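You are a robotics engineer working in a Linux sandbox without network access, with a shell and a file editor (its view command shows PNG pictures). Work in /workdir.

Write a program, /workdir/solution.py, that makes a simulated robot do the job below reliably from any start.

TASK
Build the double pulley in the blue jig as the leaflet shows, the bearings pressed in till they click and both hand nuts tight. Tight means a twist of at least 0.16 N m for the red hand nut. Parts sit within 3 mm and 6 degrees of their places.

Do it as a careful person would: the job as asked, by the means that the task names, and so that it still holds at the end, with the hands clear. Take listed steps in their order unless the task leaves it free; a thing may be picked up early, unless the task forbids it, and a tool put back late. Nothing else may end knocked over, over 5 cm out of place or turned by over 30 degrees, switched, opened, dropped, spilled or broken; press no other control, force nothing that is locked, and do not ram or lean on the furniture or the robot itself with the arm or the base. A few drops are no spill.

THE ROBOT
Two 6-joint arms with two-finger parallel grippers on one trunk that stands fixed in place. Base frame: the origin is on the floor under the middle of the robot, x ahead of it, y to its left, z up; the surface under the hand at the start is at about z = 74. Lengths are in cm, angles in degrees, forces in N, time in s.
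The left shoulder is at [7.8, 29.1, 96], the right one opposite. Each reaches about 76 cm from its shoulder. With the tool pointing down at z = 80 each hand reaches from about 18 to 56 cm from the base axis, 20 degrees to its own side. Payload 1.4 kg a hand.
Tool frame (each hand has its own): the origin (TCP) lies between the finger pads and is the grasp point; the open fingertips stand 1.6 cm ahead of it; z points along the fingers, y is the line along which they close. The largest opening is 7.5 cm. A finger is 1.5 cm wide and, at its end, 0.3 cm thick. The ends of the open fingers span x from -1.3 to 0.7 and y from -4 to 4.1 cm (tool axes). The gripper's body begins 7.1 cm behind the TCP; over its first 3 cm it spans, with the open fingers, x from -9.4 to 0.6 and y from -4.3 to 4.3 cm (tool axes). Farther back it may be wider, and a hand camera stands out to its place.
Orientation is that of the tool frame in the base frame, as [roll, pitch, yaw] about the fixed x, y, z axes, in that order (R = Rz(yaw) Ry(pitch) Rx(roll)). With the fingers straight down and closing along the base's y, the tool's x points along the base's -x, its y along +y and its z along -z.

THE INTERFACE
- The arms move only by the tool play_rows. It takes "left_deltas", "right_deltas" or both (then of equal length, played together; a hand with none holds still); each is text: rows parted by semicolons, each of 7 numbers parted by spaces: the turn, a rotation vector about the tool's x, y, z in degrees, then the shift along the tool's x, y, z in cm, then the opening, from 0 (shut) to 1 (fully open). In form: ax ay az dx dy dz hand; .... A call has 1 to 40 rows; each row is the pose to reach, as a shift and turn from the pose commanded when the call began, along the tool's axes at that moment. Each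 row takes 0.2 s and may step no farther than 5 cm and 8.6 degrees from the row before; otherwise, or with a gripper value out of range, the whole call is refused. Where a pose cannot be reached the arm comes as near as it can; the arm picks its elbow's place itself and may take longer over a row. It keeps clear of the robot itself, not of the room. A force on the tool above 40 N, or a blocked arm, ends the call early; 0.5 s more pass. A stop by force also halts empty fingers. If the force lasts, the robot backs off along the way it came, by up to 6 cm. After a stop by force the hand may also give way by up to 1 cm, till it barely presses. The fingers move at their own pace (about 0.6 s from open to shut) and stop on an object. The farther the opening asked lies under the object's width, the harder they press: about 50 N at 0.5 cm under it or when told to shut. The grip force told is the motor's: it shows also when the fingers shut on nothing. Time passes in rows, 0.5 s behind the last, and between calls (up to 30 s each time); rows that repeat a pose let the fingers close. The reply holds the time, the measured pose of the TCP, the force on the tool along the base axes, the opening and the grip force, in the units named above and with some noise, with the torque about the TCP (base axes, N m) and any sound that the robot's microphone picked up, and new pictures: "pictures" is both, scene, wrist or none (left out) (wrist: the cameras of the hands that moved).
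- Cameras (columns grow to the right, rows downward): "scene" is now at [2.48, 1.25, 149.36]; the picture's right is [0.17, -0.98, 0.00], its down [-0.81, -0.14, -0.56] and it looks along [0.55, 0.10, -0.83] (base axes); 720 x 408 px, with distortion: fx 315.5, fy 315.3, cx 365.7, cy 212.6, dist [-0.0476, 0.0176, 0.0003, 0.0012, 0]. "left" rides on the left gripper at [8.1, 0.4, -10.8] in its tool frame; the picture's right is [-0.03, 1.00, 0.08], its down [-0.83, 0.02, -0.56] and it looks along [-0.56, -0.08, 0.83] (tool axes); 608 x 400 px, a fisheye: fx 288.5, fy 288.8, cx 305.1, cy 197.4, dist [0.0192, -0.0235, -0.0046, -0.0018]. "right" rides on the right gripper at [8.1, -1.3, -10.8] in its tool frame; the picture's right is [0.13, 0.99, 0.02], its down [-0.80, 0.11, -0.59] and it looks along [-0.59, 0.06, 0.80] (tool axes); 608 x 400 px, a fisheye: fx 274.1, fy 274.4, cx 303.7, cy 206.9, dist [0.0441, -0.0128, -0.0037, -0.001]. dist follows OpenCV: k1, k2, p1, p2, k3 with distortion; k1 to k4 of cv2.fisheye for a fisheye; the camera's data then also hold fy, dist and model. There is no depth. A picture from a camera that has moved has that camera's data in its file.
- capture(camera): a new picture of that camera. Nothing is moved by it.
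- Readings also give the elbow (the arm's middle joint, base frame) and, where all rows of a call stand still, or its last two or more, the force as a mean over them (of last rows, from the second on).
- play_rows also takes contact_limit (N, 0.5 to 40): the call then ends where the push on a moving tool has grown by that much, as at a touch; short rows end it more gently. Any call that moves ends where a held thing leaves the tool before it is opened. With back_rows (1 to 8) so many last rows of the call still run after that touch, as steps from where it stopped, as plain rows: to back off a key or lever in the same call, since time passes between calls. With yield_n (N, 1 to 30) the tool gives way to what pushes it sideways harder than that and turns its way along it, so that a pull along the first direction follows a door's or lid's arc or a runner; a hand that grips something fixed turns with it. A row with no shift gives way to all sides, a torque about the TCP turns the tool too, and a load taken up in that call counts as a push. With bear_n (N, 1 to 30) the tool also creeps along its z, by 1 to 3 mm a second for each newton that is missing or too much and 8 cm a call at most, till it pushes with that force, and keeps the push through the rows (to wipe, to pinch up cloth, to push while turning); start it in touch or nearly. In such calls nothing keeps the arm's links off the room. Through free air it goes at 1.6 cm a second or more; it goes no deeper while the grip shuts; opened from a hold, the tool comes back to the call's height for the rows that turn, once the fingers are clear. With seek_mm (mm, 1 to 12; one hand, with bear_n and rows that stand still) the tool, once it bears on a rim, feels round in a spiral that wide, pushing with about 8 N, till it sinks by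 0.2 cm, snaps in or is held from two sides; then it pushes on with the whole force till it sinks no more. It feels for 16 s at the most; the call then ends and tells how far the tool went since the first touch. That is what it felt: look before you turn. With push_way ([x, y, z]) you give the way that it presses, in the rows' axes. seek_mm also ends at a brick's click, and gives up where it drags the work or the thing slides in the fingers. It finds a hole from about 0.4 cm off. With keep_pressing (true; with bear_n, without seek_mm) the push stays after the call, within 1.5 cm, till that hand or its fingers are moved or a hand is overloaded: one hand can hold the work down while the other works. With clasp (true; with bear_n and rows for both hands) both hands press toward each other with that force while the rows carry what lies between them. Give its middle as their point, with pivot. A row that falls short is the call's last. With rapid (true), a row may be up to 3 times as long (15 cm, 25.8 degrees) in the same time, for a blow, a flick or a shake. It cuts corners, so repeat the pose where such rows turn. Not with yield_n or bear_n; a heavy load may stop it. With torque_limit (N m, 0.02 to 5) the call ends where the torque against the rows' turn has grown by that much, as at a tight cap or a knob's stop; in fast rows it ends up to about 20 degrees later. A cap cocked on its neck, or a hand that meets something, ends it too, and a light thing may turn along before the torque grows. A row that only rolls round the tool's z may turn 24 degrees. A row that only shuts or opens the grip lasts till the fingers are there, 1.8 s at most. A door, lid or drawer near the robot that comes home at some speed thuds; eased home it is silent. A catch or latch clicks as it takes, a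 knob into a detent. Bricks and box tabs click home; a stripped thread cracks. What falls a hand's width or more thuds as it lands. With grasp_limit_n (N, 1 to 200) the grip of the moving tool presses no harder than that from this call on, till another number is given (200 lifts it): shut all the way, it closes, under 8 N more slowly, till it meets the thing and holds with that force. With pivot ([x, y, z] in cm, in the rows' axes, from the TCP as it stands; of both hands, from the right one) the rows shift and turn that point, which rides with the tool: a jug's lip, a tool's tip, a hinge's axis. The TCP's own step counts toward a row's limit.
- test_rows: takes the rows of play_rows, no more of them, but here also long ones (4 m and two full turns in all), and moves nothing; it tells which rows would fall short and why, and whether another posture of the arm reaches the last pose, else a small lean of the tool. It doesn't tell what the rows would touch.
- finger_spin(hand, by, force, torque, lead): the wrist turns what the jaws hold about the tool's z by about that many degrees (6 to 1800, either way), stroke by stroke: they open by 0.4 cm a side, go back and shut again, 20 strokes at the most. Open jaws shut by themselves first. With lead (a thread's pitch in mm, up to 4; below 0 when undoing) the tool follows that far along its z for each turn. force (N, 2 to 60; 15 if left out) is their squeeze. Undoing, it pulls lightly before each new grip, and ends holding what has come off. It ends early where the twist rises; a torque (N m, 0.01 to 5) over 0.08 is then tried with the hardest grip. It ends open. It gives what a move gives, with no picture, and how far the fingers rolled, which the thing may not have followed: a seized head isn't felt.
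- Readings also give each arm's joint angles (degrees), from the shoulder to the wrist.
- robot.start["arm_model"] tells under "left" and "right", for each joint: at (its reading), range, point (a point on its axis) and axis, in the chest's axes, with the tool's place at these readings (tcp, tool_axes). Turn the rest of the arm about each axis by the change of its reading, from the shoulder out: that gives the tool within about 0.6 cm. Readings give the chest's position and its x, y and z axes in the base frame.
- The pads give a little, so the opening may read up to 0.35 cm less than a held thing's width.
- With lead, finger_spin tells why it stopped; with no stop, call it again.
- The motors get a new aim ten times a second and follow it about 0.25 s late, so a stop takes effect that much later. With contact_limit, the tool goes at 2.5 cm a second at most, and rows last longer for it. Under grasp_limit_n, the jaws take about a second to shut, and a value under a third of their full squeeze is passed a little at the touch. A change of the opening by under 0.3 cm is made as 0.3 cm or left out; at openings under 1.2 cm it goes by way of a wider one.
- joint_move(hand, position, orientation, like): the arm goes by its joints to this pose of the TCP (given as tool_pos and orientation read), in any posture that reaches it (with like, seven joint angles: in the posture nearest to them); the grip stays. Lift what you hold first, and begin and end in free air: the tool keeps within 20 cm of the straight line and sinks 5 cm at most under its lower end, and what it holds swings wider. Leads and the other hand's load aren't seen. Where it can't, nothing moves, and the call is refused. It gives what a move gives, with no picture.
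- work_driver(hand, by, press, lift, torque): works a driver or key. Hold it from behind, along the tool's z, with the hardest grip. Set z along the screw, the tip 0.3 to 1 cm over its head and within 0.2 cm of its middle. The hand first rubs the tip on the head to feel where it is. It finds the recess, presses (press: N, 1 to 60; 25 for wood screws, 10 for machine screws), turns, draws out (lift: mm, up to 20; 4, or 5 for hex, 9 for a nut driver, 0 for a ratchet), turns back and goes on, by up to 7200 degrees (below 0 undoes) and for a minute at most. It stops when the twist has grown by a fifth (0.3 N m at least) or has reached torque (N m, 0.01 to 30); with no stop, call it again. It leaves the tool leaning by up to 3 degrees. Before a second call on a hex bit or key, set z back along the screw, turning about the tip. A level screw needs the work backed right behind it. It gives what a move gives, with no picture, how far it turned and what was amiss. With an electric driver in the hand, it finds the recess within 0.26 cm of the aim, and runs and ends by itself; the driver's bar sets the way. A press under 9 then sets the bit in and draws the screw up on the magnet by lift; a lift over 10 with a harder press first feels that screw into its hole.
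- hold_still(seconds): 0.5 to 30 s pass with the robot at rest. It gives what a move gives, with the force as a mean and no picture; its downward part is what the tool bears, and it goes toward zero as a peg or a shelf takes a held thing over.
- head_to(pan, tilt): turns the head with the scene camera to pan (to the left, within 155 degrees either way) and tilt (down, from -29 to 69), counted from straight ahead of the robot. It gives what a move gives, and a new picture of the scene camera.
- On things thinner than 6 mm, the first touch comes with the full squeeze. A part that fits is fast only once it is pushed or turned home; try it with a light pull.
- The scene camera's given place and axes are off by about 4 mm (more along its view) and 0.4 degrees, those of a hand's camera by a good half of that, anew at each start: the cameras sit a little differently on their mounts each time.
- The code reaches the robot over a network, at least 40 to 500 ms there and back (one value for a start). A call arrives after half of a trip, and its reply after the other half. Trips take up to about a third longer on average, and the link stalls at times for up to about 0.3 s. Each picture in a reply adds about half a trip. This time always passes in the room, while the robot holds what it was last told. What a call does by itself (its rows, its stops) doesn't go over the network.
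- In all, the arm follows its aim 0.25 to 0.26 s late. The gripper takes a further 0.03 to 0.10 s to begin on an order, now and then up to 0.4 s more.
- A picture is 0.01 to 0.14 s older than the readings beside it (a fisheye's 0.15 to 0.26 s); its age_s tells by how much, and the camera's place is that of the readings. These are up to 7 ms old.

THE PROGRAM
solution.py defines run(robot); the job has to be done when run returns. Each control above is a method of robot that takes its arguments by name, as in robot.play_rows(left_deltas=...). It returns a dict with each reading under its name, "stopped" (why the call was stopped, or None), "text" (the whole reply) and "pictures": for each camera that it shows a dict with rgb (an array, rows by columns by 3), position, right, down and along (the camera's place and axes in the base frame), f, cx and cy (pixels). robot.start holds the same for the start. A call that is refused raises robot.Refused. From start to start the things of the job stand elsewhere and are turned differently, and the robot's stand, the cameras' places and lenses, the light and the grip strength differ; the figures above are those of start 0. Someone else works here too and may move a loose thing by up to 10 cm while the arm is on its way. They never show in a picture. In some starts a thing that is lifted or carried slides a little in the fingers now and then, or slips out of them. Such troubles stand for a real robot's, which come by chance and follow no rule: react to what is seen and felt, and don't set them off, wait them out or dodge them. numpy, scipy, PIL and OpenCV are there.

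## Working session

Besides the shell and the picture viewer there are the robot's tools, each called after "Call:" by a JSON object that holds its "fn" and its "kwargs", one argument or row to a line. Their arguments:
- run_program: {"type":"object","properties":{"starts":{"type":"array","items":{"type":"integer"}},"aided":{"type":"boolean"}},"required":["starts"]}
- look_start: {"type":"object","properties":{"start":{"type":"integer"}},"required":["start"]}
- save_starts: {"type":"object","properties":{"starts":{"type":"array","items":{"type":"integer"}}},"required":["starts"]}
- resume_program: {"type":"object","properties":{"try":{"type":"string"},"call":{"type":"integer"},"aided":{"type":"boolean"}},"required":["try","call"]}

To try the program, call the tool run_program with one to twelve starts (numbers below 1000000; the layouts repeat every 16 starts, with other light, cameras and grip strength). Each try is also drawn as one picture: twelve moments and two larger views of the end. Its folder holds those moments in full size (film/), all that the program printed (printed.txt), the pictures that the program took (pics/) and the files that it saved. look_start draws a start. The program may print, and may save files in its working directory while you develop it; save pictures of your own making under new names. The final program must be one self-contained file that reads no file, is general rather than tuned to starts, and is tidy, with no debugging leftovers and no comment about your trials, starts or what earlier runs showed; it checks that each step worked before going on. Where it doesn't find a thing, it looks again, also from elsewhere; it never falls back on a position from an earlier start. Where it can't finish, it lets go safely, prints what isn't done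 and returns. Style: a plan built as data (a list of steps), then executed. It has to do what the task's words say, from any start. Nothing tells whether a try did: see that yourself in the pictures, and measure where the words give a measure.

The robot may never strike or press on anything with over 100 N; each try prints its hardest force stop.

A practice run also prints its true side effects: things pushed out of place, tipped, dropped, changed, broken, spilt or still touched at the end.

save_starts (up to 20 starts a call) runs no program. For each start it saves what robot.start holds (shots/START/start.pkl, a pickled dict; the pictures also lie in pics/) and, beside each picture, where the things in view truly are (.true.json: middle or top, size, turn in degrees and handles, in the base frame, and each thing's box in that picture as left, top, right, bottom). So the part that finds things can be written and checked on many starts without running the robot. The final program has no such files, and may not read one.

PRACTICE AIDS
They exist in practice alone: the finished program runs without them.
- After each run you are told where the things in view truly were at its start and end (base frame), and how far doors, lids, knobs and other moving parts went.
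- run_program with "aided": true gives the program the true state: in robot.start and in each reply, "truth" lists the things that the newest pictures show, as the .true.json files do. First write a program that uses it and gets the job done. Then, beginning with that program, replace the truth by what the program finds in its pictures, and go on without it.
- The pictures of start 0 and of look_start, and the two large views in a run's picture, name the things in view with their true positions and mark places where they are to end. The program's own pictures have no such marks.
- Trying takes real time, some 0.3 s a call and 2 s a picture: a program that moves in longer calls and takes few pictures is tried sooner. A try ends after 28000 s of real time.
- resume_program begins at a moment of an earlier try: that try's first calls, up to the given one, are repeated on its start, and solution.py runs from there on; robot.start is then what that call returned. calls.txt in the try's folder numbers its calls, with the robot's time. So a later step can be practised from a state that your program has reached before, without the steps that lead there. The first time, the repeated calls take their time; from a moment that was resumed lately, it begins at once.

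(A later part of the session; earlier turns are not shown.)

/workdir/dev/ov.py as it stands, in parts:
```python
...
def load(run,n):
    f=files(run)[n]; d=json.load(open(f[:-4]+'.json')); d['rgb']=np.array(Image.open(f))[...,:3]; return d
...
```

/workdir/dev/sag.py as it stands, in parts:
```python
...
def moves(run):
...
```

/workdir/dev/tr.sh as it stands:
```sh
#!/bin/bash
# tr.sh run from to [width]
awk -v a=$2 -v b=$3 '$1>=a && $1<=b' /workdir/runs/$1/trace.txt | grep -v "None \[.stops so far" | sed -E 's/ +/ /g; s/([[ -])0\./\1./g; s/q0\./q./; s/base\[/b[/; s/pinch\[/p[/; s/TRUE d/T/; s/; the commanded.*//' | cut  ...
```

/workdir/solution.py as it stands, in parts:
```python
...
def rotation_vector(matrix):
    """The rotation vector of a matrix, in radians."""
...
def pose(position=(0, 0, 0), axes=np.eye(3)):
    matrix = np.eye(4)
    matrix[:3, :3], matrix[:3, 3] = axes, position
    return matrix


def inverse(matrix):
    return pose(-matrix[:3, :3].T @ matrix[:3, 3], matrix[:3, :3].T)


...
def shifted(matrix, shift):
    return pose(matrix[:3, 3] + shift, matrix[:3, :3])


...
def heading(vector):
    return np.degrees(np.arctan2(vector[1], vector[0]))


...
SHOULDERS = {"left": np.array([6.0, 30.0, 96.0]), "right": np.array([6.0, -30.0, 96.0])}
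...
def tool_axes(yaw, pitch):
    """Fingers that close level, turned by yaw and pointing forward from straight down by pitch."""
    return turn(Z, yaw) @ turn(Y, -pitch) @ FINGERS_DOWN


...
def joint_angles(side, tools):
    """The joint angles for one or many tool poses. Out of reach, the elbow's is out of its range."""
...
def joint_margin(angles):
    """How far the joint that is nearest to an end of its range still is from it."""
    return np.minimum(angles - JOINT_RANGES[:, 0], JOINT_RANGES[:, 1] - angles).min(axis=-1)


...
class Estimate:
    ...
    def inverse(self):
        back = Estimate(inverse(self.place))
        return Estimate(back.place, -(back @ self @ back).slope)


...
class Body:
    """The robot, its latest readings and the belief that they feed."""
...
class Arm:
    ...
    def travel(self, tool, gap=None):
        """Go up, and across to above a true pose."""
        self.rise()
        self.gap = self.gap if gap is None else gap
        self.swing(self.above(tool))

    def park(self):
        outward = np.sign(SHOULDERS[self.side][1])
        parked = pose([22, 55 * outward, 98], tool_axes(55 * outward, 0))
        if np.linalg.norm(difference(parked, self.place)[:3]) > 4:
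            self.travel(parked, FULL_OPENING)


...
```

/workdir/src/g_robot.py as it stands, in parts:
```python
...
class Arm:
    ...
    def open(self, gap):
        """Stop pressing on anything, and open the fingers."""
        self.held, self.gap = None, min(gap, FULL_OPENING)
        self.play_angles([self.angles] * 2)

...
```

View /workdir/runs/027_start10/film.png

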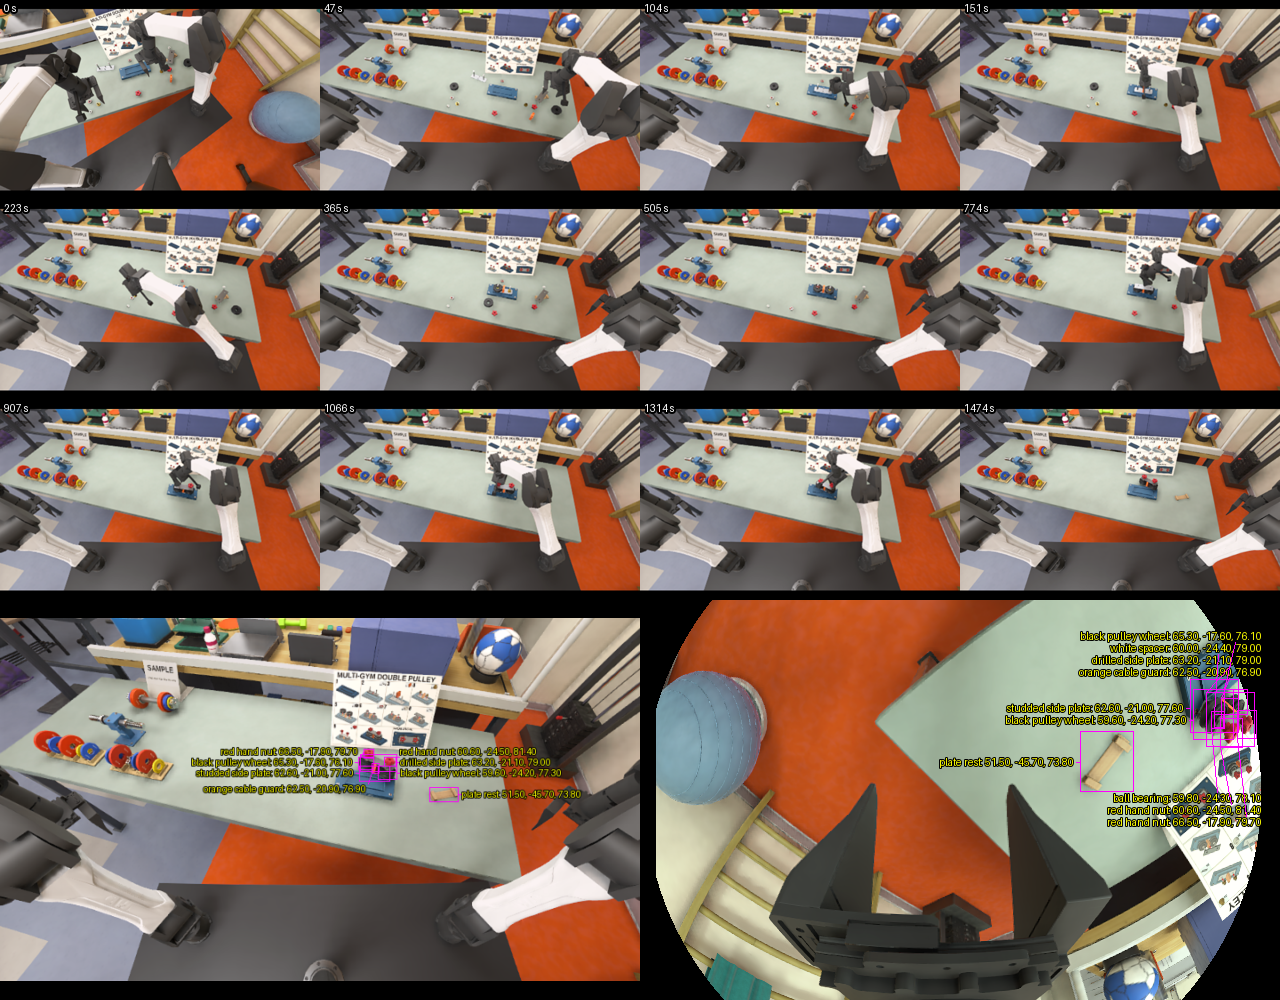

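```bash
cd /workdir && for s in 9 11 12 13 14 15 19; do grep -E "(enter|slide_do|confirm) +. stud1" runs/027_start$s/trace.txt | sed -E 's/.*base\[([^]]*)\] y[^ ]* (t[0-9.]*).*/[\1 \2]/; s/0\./\./g' | tr '\n' ' '; echo; done; dev/tr.sh 027_start13 268 330 130 | tail -16;  dev/tr.sh 027_start19 0 999 150 | grep -B14 -m1 "left the tool" | grep -v close_in
```

```text
[-.03 .28 2.87 t.4] [.13 .01 3.09 t.2] [.05 .01 1.96 t.1] [.00 -.01 1.91 t.1] [.00 -.02 1.89 t.4] 
[-.00 .12 3.09 t.5] [-.14 -.12 2.52 t.9] [.01 -.01 1.96 t.2] [-.03 -.01 1.98 t.2] [-.12 -.08 1.78 t.6] 
[-.04 .23 3.02 t.3] [-.06 -.07 1.97 t.2] [-.09 -.13 1.95 t.3] [-.07 -.13 1.93 t.3] 
[-.27 .27 3.35 t.5] [-.30 -.05 3.36 t.2] [.05 .14 2.88 t.2] [-.07 .03 2.31 t.4] [.05 .00 2.04 t.3] [.07 -.05 2.08 t.6] [-.09 -.09 1.85 t.0] 
[.08 .29 3.05 t.3] [.23 .15 3.10 t.5] [.10 .02 1.99 t.3] [-.00 -.01 2.10 t.1] [-.08 -.11 1.83 t.4] 
[.01 .10 3.17 t.1] [.08 .22 2.67 t.4] [.01 -.01 1.99 t.2] [-.06 .03 2.13 t.2] [-.04 .01 1.98 t.2] 
[.13 .02 2.99 t.3] [.05 -.06 2.06 t.8] [.05 -.12 2.06 t.5] [.02 -.11 1.95 t.3] 
285 STEP press the second bearing in till it clicks cpu 68 scale .998
285 sweep 0 (5.767327411864174, 'left', 20, -12)
287 press l stud1 q.59/1.6/98 b[-.04 -.05 1.93] y-.9 t0.5 p[1.66 -4.53 10.57] op2.83 F-1 T[-.2 -.3 .3] t0
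289 press l stud1 q.66/2.3/120 b[-.01 -.05 1.93] y-.7 t0.4 p[1.46 -4.67 5.92] op2.83 F-0 T[-.2 -.3 .3] t0
291 press l stud1 q.66/2.2/126 b[-.01 -.06 1.93] y-.7 t0.5 p[1.00 -4.38 5.20] op2.83 F-1 T[-.2 -.3 .3] t0
293 press l stud1 q.64/2.0/121 b[.00 -.04 1.93] y-.7 t0.5 p[1.71 -4.58 5.88] op2.83 F-0 T[-.2 -.3 .3] t0
295 press l stud1 q.65/2.0/117 b[-.01 -.04 1.93] y-.7 t0.5 p[1.42 -4.38 5.87] op2.83 F-0 T[-.2 -.3 .3] t0
306 SETBACK the bearing did not click
307 sweep 0 (6.130871523507519, 'left', 25, -24)
309 press l stud1 q.57/1.6/96 b[-.01 -.02 1.93] y-.7 t0.5 p[2.08 -4.41 10.01] op2.83 F0 T[-.2 -.3 .3] t0 !bear6:0.15/2
311 press l stud1 q.59/1.8/124 b[.01 -.05 1.93] y-.6 t0.5 p[2.13 -4.15 5.58] op2.83 F-0 T[-.2 -.3 .3] t0 !bear6:0.07/1
313 press l stud1 q.61/1.8/122 b[.02 -.04 1.93] y-.6 t0.5 p[2.46 -4.08 5.83] op2.83 F0 T[-.2 -.2 .3] t0 !bear6:0.07/2
315 press l stud1 q.56/2.2/128 b[.02 -.05 1.93] y-.4 t0.5 p[2.21 -4.06 5.57] op2.83 F-0 T[-.2 -.2 .3] t0 !bear6:0.06/2
326 SETBACK the bearing did not click
327 sweep 0 (6.161495285908137, 'left', 25, -24)
329 press l stud1 q.59/1.3/100 b[.02 -.04 1.93] y-.8 t0.5 p[2.17 -4.32 9.97] op2.83 F0 T[-.2 -.2 .3] t0 !bear6:0.14/2
314 enter r spac7 q.72/1.6/69 b[-4.58 .06 5.32] y-90.6 t1.5 p[-.07 -.00 1.08] op1.74 F1 T[-.1 -.2 .2] t3
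316 slide_do r spac7 q.77/2.0/59 b[-4.60 .03 3.71] y-90.1 t1.8 p[-.06 -.01 1.09] op1.74 F-0 T[.1 -.1 .3] t2
319 confirm r spac7 q.59/1.6/70 b[-4.60 .02 3.68] y-91.5 t5.6 p[-.31 -.02 6.45] op3.54 F-0 T[.1 -.1 .3] t0
319 STEP lay the drilled plate on cpu 71 scale .982
319 take dril3 right cost 49.5 pitch 25 roll 10 at [63.83 -32.88] q [-1 68 48 44 20 65] to [52.40 -8.22] [ 30 54 61 60 27 103]
321 take r dril3 q.66/2.0/262 b[-25.18 -11.47 -.83] y4.8 t0.2 p[-.89 .98 11.42] op6.24 F-1 T[-.1 -.2 .2] t0
327 grasp r dril3 q.56/2.7/193 b[-25.08 -11.69 -.70] y21.4 t5.5 p[.21 .05 .60] op4.17 F1 T[.1 -.4 .1] t6
329 take r dril3 q.74/1.6/193 b[-24.81 -11.50 2.01] y21.4 t6.2 p[.52 .08 .56] op4.17 F-2 T[-.0 -.2 .3] t6
332 fit r dril3 q.88/3.4/193 b[-.13 .48 9.42] y5.3 t2.9 p[.48 .06 .49] op4.15 F-3 T[.0 -.0 .1] t3
334 enter r dril3 q.83/1.0/194 b[.03 .64 6.81] y5.8 t3.6 p[.64 .10 .53] op4.15 F-2 T[-.0 -.1 .3] t3
336 enter r dril3 q.86/2.5/193 b[.07 .66 6.66] y5.8 t2.9 p[.59 .08 .51] op4.15 F-1 T[.1 -.1 .2] t3
338 enter r dril3 q.86/1.8/193 b[.04 .53 6.71] y5.6 t3.0 p[.55 .08 .49] op4.15 F-2 T[-.0 -.0 .3] t3
339 >> play_rows stopped in row 9 (right hand): the held thing left the tool
```

```bash
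cd /workdir && dev/tr.sh 027_start13 236 285 130 | grep -v "close_in\|enter\|take\|fit \|grasp"; python - <<'E'
import pickle,numpy as np
for s,a,b in ((13,296,305),):
    log=pickle.load(open(f'runs/027_start{s}/log.pkl','rb'))[0]
    for n in range(a,b):
        r=log[n-1][2]; print(n,r['left_tool_pos'],r['left_wrist_force'],r['left_opening'])
E
grep "bearing did not click" runs/027_start{9,14}/trace.txt;  python dev/ov.py 027_start13 bear 266 295 315
```

```text
241 set_down r bear6 q.68/2.5/102 b[-10.67 16.54 9.62] y-47.4 t1.3 p[-.13 .02 1.02] op2.44 F0 T[-.1 -.3 .3] t1
243 set_down r bear6 q.69/3.6/98 b[-10.48 17.07 -.83] y-46.8 t1.2 p[-.10 -.02 .99] op2.44 F0 T[-.1 -.3 .2] t1
247 set_down r bear6 q.52/2.0/65 b[-10.67 17.00 -1.88] y-51.5 t0.4 p[.00 -.05 12.37] op4.42 F1 T[-.2 -.4 .3] t0
267 slide_do l bear6 q.82/1.5/70 b[-4.60 .11 3.55] y-30.6 t0.7 p[.01 .10 1.12] op2.41 F-0 T[-.3 -.2 .4] t1
270 confirm l bear6 q.87/1.9/61 b[-4.62 -.05 3.27] y-30.6 t4.9 p[-.53 .07 6.65] op4.03 F-1 T[-.2 -.4 .4] t5
270 STEP press the first bearing in till it clicks cpu 66 scale .998
270 sweep 0 (4.972724916800766, 'left', 15, -12)
272 press l stud1 q.66/1.3/78 b[-.03 -.06 1.93] y-.8 t0.4 p[-.32 4.09 10.76] op2.83 F0 T[-.2 -.3 .3] t0
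274 press l stud1 q.63/1.2/100 b[-.02 -.06 1.93] y-.7 t0.4 p[-.92 4.61 5.18] op2.83 F-0 T[-.2 -.3 .3] t0
276 press l stud1 q.62/2.2/101 b[-.02 -.07 1.93] y-.8 t0.5 p[-.63 4.37 5.68] op2.83 F-0 T[-.2 -.3 .3] t0
281 >> play_rows None ['heard: snap']
285 confirm l bear11 q.88/0.8/59 b[4.58 .02 2.62] y-59.2 t0.2 p[.28 .03 7.74] op2.83 F-2 T[-.1 -.3 .3] t0
285 STEP press the second bearing in till it clicks cpu 68 scale .998
285 sweep 0 (5.767327411864174, 'left', 20, -12)
296 [55.27, 6.86, 82.08] [-1.3, 1.6, -0.7] 1.43
297 [54.65, 7.21, 81.13] [6.4, -2.6, 2.3] 1.43
298 [54.56, 7.29, 80.92] [3.0, -2.1, 4.4] 1.43
299 [54.5, 7.4, 80.73] [-0.2, -0.1, 8.1] 1.43
300 [54.31, 7.33, 80.54] [-4.8, 1.9, 12.5] 1.43
301 [54.35, 7.34, 80.43] [3.0, -1.6, 17.4] 1.43
302 [54.23, 7.61, 80.16] [6.1, -3.0, 20.1] 1.43
303 [54.16, 7.66, 80.01] [0.3, -1.3, 22.6] 1.43
304 [54.19, 7.68, 79.84] [3.6, -2.3, 26.1] 1.43
runs/027_start9/trace.txt:272 SETBACK the bearing did not click
runs/027_start14/trace.txt:295 SETBACK the bearing did not clickTraceback (most recent call last):
  File "/workdir/dev/ov.py", line 38, in <module>
    grid([crop(run,views,int(n.strip('-')),kind,draw=not n.endswith('-')) for n in sys.argv[3:]])
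          ~~~~^^^^^^^^^^^^^^^^^^^^^^^^^^^^^^^^^^^^^^^^^^^^^^^^^^^^^^^^^^^
  File "/workdir/dev/ov.py", line 17, in crop
    d=load(run,n); P=S.Picture(d); cam,things,hand=views[n] if n in views else (None,[],None)
  File "/workdir/dev/ov.py", line 15, in load
    f=files(run)[n]; d=json.load(open(f[:-4]+'.json')); d['rgb']=np.array(Image.open(f))[...,:3]; return d
      ~~~~~~~~~~^^^
KeyError: 266
```

```bash
cd /workdir && python - <<'E'
import pickle,numpy as np
for s,ns in ((13,(270,295,309,329,349,369)),(9,(255,260,275,277,290)),(14,(280,283,298,300))):
    log=pickle.load(open(f'runs/027_start{s}/log.pkl','rb'))[0]
    for n in ns:
        while log[n-1][0]!='capture': n-=1
        print(s,n,[(t['centre'],t['tilt']) for t in log[n-1][2]['truth'] if 'bearing' in t['name']],[(t['centre'],t['tilt']) for t in log[n-1][2]['truth'] if 'wheel' in t['name']])
E
python dev/ov.py 027_start13 bear 270 295 315
```

```text
13 270 [([55.3, 7.1, 78.9], 5), ([54.9, 16.2, 78.9], 8)] [([55.3, 7.0, 77.5], 0), ([54.9, 16.2, 77.5], 0)]
13 295 [([55.3, 7.1, 78.9], 5), ([54.9, 16.3, 78.3], 0)] [([55.3, 7.0, 77.5], 0), ([54.9, 16.3, 77.5], 0)]
13 309 [([55.3, 7.1, 78.4], 0), ([54.9, 16.3, 78.3], 0)] [([55.3, 7.1, 77.5], 0), ([54.9, 16.3, 77.5], 0)]
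13 329 [([55.3, 7.1, 78.4], 0), ([54.9, 16.3, 78.3], 0)] [([55.3, 7.1, 77.5], 0), ([54.9, 16.3, 77.5], 0)]
13 349 [([55.3, 7.1, 78.4], 0), ([54.9, 16.3, 78.3], 0)] [([55.3, 7.2, 77.5], 0), ([54.9, 16.3, 77.5], 0)]
13 365 [([55.3, 7.1, 78.4], 0), ([54.9, 16.3, 78.3], 0)] [([55.3, 7.2, 77.5], 0), ([54.9, 16.3, 77.5], 0)]
9 253 [([51.9, 14.0, 79.6], 9), ([52.1, 4.9, 79.6], 6)] [([51.8, 13.9, 78.2], 0), ([52.1, 4.9, 78.2], 0)]
9 259 [([51.9, 14.0, 79.6], 9), ([52.1, 4.9, 79.6], 6)] [([51.8, 13.9, 78.2], 0), ([52.1, 4.9, 78.2], 0)]
9 275 [([52.0, 13.9, 79.6], 9), ([52.1, 4.9, 79.6], 6)] [([51.9, 13.9, 78.2], 0), ([52.1, 4.9, 78.2], 0)]
9 277 [([52.0, 13.9, 79.6], 9), ([52.1, 4.9, 79.6], 6)] [([51.9, 13.9, 78.2], 0), ([52.1, 4.9, 78.2], 0)]
9 290 [([52.0, 14.0, 79.0], 0), ([52.1, 4.9, 79.6], 6)] [([52.0, 14.0, 78.2], 0), ([52.1, 4.9, 78.2], 0)]
14 280 [([45.5, 6.9, 80.0], 5), ([47.4, -1.7, 79.9], 9)] [([47.4, -1.7, 78.6], 0), ([45.5, 6.8, 78.6], 0)]
14 282 [([45.5, 6.9, 80.0], 5), ([47.4, -1.7, 79.9], 9)] [([47.4, -1.7, 78.6], 0), ([45.5, 6.8, 78.6], 0)]
14 298 [([45.5, 6.9, 80.0], 9), ([47.4, -1.8, 79.9], 9)] [([47.4, -1.8, 78.6], 0), ([45.5, 6.9, 78.6], 0)]
14 300 [([45.5, 6.9, 80.0], 9), ([47.4, -1.8, 79.9], 9)] [([47.4, -1.8, 78.6], 0), ([45.5, 6.9, 78.6], 0)]
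```

View /workdir/dev/v0.png

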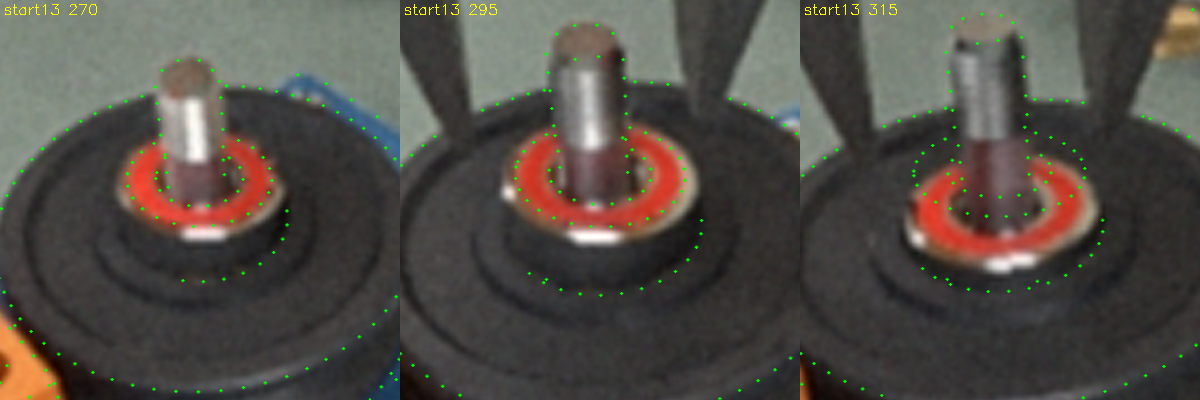

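```bash
cd /workdir && python - <<'E'
import sys; sys.path.insert(0,'dev')
from sag import *
ALL=[]
for run in ['027_start%d'%s for s in (9,10,11,12,13,14,15,19)]+['026_start%d'%s for s in (0,4,7,8)]:
    M=moves(run); log=pickle.load(open(f'/workdir/runs/{run}/log.pkl','rb'))[0]
    lines={int(l.split()[0]):l.split()[1] for l in open(f'runs/{run}/trace.txt') if len(l.split())>3 and l.split()[2] in 'lr'}
    first=min([n+1 for n,l in enumerate(log) if l[2].get('stopped') or 'out of reach' in l[2]['text']]+[9999])
    for s in S.SHOULDERS:
        m=[x for x in M if x['s']==s and lines.get(x['n']+1) in('close_in','press') and x['n']<first and x['rows']<20]
        if len(m)<15: continue
        e=np.array([x['q']-x['c'] for x in m]); d=np.array([x['c']-x['q0'] for x in m]); o=np.where(np.abs(d)>.15,e*np.sign(d),np.nan)
        print(run[-7:],s[0],len(m),'overshoot',np.nanmean(o,0),'sd',np.nanstd(o,0)); ALL+=[(a,b,x['q'],x['dp']) for a,b,x in zip(e,d,m)]
e,d,q,dp=map(np.array,zip(*ALL))
for j in range(4):
    print('J',j+1,' '.join(f'[{lo},{hi}] {e[k,j].mean():.2f}±{e[k,j].std():.2f}' for lo,hi in zip((-99,-2,-.6,-.2,-.05,.05,.2,.6,2),(-2,-.6,-.2,-.05,.05,.2,.6,2,99)) for k in [(d[:,j]>lo)&(d[:,j]<=hi)] if k.sum()>4))
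print(dp.std(0))
E
```

```text
_start9 l 33 overshoot [-0.05 0.12 0.07 0.06 -0.07 0.01] sd [0.10 0.18 0.35 0.31 0.15 0.14]
_start9 r 15 overshoot [-0.02 0.08 0.12 -0.03 -0.05 0.01] sd [0.09 0.10 0.28 0.23 0.15 0.10]
start10 r 49 overshoot [-0.04 0.02 0.03 -0.05 -0.12 0.02] sd [0.10 0.22 0.41 0.31 0.14 0.14]
start12 l 26 overshoot [0.01 0.03 0.09 0.02 -0.05 -0.00] sd [0.09 0.17 0.36 0.31 0.17 0.11]
start12 r 18 overshoot [-0.05 0.00 0.13 -0.05 -0.16 -0.09] sd [0.09 0.14 0.32 0.32 0.14 0.22]
start13 l 52 overshoot [-0.06 -0.07 0.02 -0.07 -0.10 -0.04] sd [0.14 0.26 0.44 0.31 0.15 0.16]
start14 l 33 overshoot [-0.00 0.04 0.02 -0.02 -0.05 0.07] sd [0.10 0.17 0.31 0.19 0.11 0.17]
start14 r 20 overshoot [0.01 0.14 -0.07 -0.08 -0.08 0.00] sd [0.09 0.19 0.32 0.33 0.12 0.10]
start15 l 36 overshoot [-0.03 0.10 0.07 -0.04 -0.08 -0.03] sd [0.12 0.21 0.27 0.24 0.13 0.14]
start19 r 39 overshoot [-0.02 0.00 0.11 0.00 -0.05 0.00] sd [0.11 0.19 0.35 0.29 0.14 0.14]
_start0 l 24 overshoot [0.01 0.04 0.06 -0.04 -0.09 0.07] sd [0.10 0.20 0.36 0.24 0.08 0.12]
_start4 r 48 overshoot [-0.07 0.09 -0.06 -0.23 -0.09 -0.03] sd [0.10 0.24 0.29 0.26 0.18 0.14]
_start7 l 20 overshoot [0.00 0.05 -0.04 -0.16 -0.18 -0.02] sd [0.08 0.17 0.38 0.30 0.11 0.08]
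_start7 r 31 overshoot [0.01 0.02 0.18 0.15 -0.07 -0.02] sd [0.12 0.16 0.27 0.31 0.13 0.15]
_start8 l 31 overshoot [-0.09 0.14 -0.26 -0.30 -0.08 0.01] sd [0.10 0.18 0.26 0.25 0.17 0.16]
J 1 [-99,-2] 0.18±0.10 [-2,-0.6] 0.04±0.07 [-0.6,-0.2] 0.02±0.10 [-0.2,-0.05] 0.04±0.11 [-0.05,0.05] 0.01±0.10 [0.05,0.2] -0.02±0.12 [0.2,0.6] -0.01±0.12 [0.6,2] -0.05±0.12 [2,99] -0.13±0.04
J 2 [-99,-2] 0.33±0.20 [-0.6,-0.2] 0.08±0.18 [-0.2,-0.05] 0.02±0.10 [-0.05,0.05] 0.04±0.10 [0.05,0.2] 0.06±0.17 [0.2,0.6] 0.05±0.16 [0.6,2] 0.06±0.20 [2,99] 0.09±0.20
J 3 [-99,-2] 0.21±0.67 [-2,-0.6] -0.01±0.32 [-0.6,-0.2] 0.05±0.33 [-0.2,-0.05] -0.06±0.29 [-0.05,0.05] -0.08±0.19 [0.05,0.2] 0.04±0.29 [0.2,0.6] 0.17±0.25 [0.6,2] 0.04±0.32 [2,99] 0.02±0.38
J 4 [-99,-2] 0.09±0.30 [-2,-0.6] -0.06±0.43 [-0.6,-0.2] -0.02±0.32 [-0.2,-0.05] -0.08±0.26 [-0.05,0.05] -0.10±0.26 [0.05,0.2] 0.12±0.22 [0.2,0.6] 0.01±0.19 [0.6,2] 0.04±0.25 [2,99] -0.33±0.26
[0.10 0.09 0.14]
```

```bash
cd /workdir && cat src/[a-m]_*.py > solution.py && cat >> solution.py <<'E'

def run(robot):
    import pickle
    body=Body(robot); rng=np.random.default_rng(1); out=[]
    for a in body.arms.values(): a.park()
    arm=body.arms['right']; arm.travel(pose([40,-30,86],tool_axes(0,10)))
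    while len(out)<420:
        p=np.array([rng.uniform(20,36),rng.uniform(-62,15),rng.uniform(74.5,78)]); T=pose(p,tool_axes(heading(p-SHOULDERS['right'])+rng.uniform(-110,110),rng.uniform(0,45)))
        if joint_margin(joint_angles('right',T))<3: continue
        rows=[inverse(arm.command)@t for t in (shifted(T,[10,0,0]),T)]
        text="; ".join(" ".join(f"{v:.3f}" for v in [*np.degrees(rotation_vector(s[:3,:3])),*s[:3,3],0.7]) for s in rows)
        out.append((T,robot.test_rows(right_deltas=text)['text']))
    pickle.dump(out,open('reach.pkl','wb'))
E
```

```text
(no output)
```

Call:
{"fn": "run_program", "kwargs": {
  "starts": [11],
  "aided": true
}}

```text
start 11: the program ran to its end; ended at 79 s after 424 calls; force stops 0; side effects: none; picture: runs/028_start11/film.png
truly, at the start (base frame, cm): studded side plate middle [57.1, 7.8, 76.6], turned 115.0 degrees; orange cable guard middle [59.4, -3.6, 75.5], turned -4.0 degrees; drilled side plate middle [54.7, -36.1, 75.0], turned 88.0 degrees; brass bush middle [37.6, -11.3, 74.6], turned -126.0 degrees; black pulley wheel middle [58.5, 23.3, 74.6], turned -76.0 degrees; white spacer middle [34.7, 10.1, 74.1], turned -59.0 degrees; brass bush middle [62.4, 0.0, 74.6], turned 11.0 degrees; black pulley wheel middle [26.1, -42.2, 74.6], turned -22.0 degrees; white spacer middle [31.3, -14.9, 74.1], turned -64.0 degrees; ball bearing middle [34.7, -5.1, 74.1], turned 136.0 degrees; red hand nut middle [49.4, 24.1, 74.7], turned -70.0 degrees; ball bearing middle [47.7, -36.0, 74.1], turned 120.0 degrees; red hand nut middle [28.7, -34.1, 74.7], turned 132.0 degrees; plate rest middle [54.5, -35.6, 74.2], turned -67.0 degrees
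truly, at the end (base frame, cm): studded side plate middle [57.1, 7.8, 76.6], turned 115.0 degrees; orange cable guard middle [59.4, -3.6, 75.5], turned -4.0 degrees; drilled side plate middle [54.7, -36.1, 75.0], turned 88.0 degrees; brass bush middle [37.6, -11.3, 74.6], turned -126.0 degrees; black pulley wheel middle [58.5, 23.3, 74.6], turned -76.0 degrees; white spacer middle [34.7, 10.1, 74.1], turned -59.0 degrees; brass bush middle [62.4, 0.0, 74.6], turned 11.0 degrees; black pulley wheel middle [26.1, -42.2, 74.6], turned -22.0 degrees; white spacer middle [31.3, -14.9, 74.1], turned -64.0 degrees; ball bearing middle [34.7, -5.1, 74.1], turned 136.0 degrees; red hand nut middle [49.4, 24.1, 74.7], turned -70.0 degrees; ball bearing middle [47.7, -36.0, 74.1], turned 120.0 degrees; red hand nut middle [28.7, -34.1, 74.7], turned 132.0 degrees; plate rest middle [54.5, -35.6, 74.2], turned -67.0 degrees; leaflet middle [78.0, -22.5, 86.5], turned -98.0 degrees; yellow weight plate middle [50.6, 72.8, 77.3], turned -10.0 degrees
```

```bash
cd /workdir && ls && ls src dev runs | head -120 && wc -l src/*
```

```text
__pycache__
dev
pics
runs
shots
solution.py
src
src_old
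start0
dev:
arm1.pkl
arm1.py
arm2.py
arm3.py
arm4.py
arm5.py
ba.py
ba1.py
ba2.pkl
ba2.py
ba3.py
ba4.py
base0.py
build.sh
cam0.py
cases.pkl
dims.py
dry.py
e2.py
e3.py
e4.py
e5.py
fing1.py
fr1.py
ik2.py
k1.py
kin.py
kk.py
lay2.py
layouts.py
load.py
mont.py
o0
o1
ov.py
pics.py
qual.py
replay.py
res0.pkl
res1.pkl
sag.py
sc0.png
sc1.png
sc2.png
sc3.png
sub.py
sv.py
t1.py
t10.py
t11.py
t12.py
t13.py
t2.py
t3.py
t4.pkl
t4.py
t5.py
t6.py
t7.py
t8.py
t9.py
tr.sh
trace.py
v0.png
v1.png
v2.png
v3.png
x1.py
x2.py
x3.py
x4.py
x5.py
x6.py
xb.sh
xbase.py
zoom.py

runs:
002_start1
003_start3
005_start6
006_start6
007_start6
008_start6
009_start22
009_start3
009_start6
010_start6
011_start6
012_start6
013_start6
014_start6
015_start6
016_start6
017_start6
018_start6
019_start6
020_start6
021_start6
022_start6
023_start6
024_start0
024_start1
024_start10
024_start12
024_start13
024_start2
024_start3
024_start4
024_start5
024_start7
024_start8
024_start9
025_start4
025_start6
026_start0
026_start1
026_start2
026_start3
   77 src/a_geometry.py
   86 src/b_shapes.py
   72 src/b_sizes.py
   51 src/c_picture.py
  179 src/d_tracking.py
   57 src/e_kinematics.py
  228 src/f_belief.py
  208 src/g_robot.py
   97 src/h_eyes.py
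  140 src/i_search.py
   95 src/j_workplace.py
  175 src/k_planner.py
  334 src/l_skills.py
   55 src/m_plan.py
 1854 total
```

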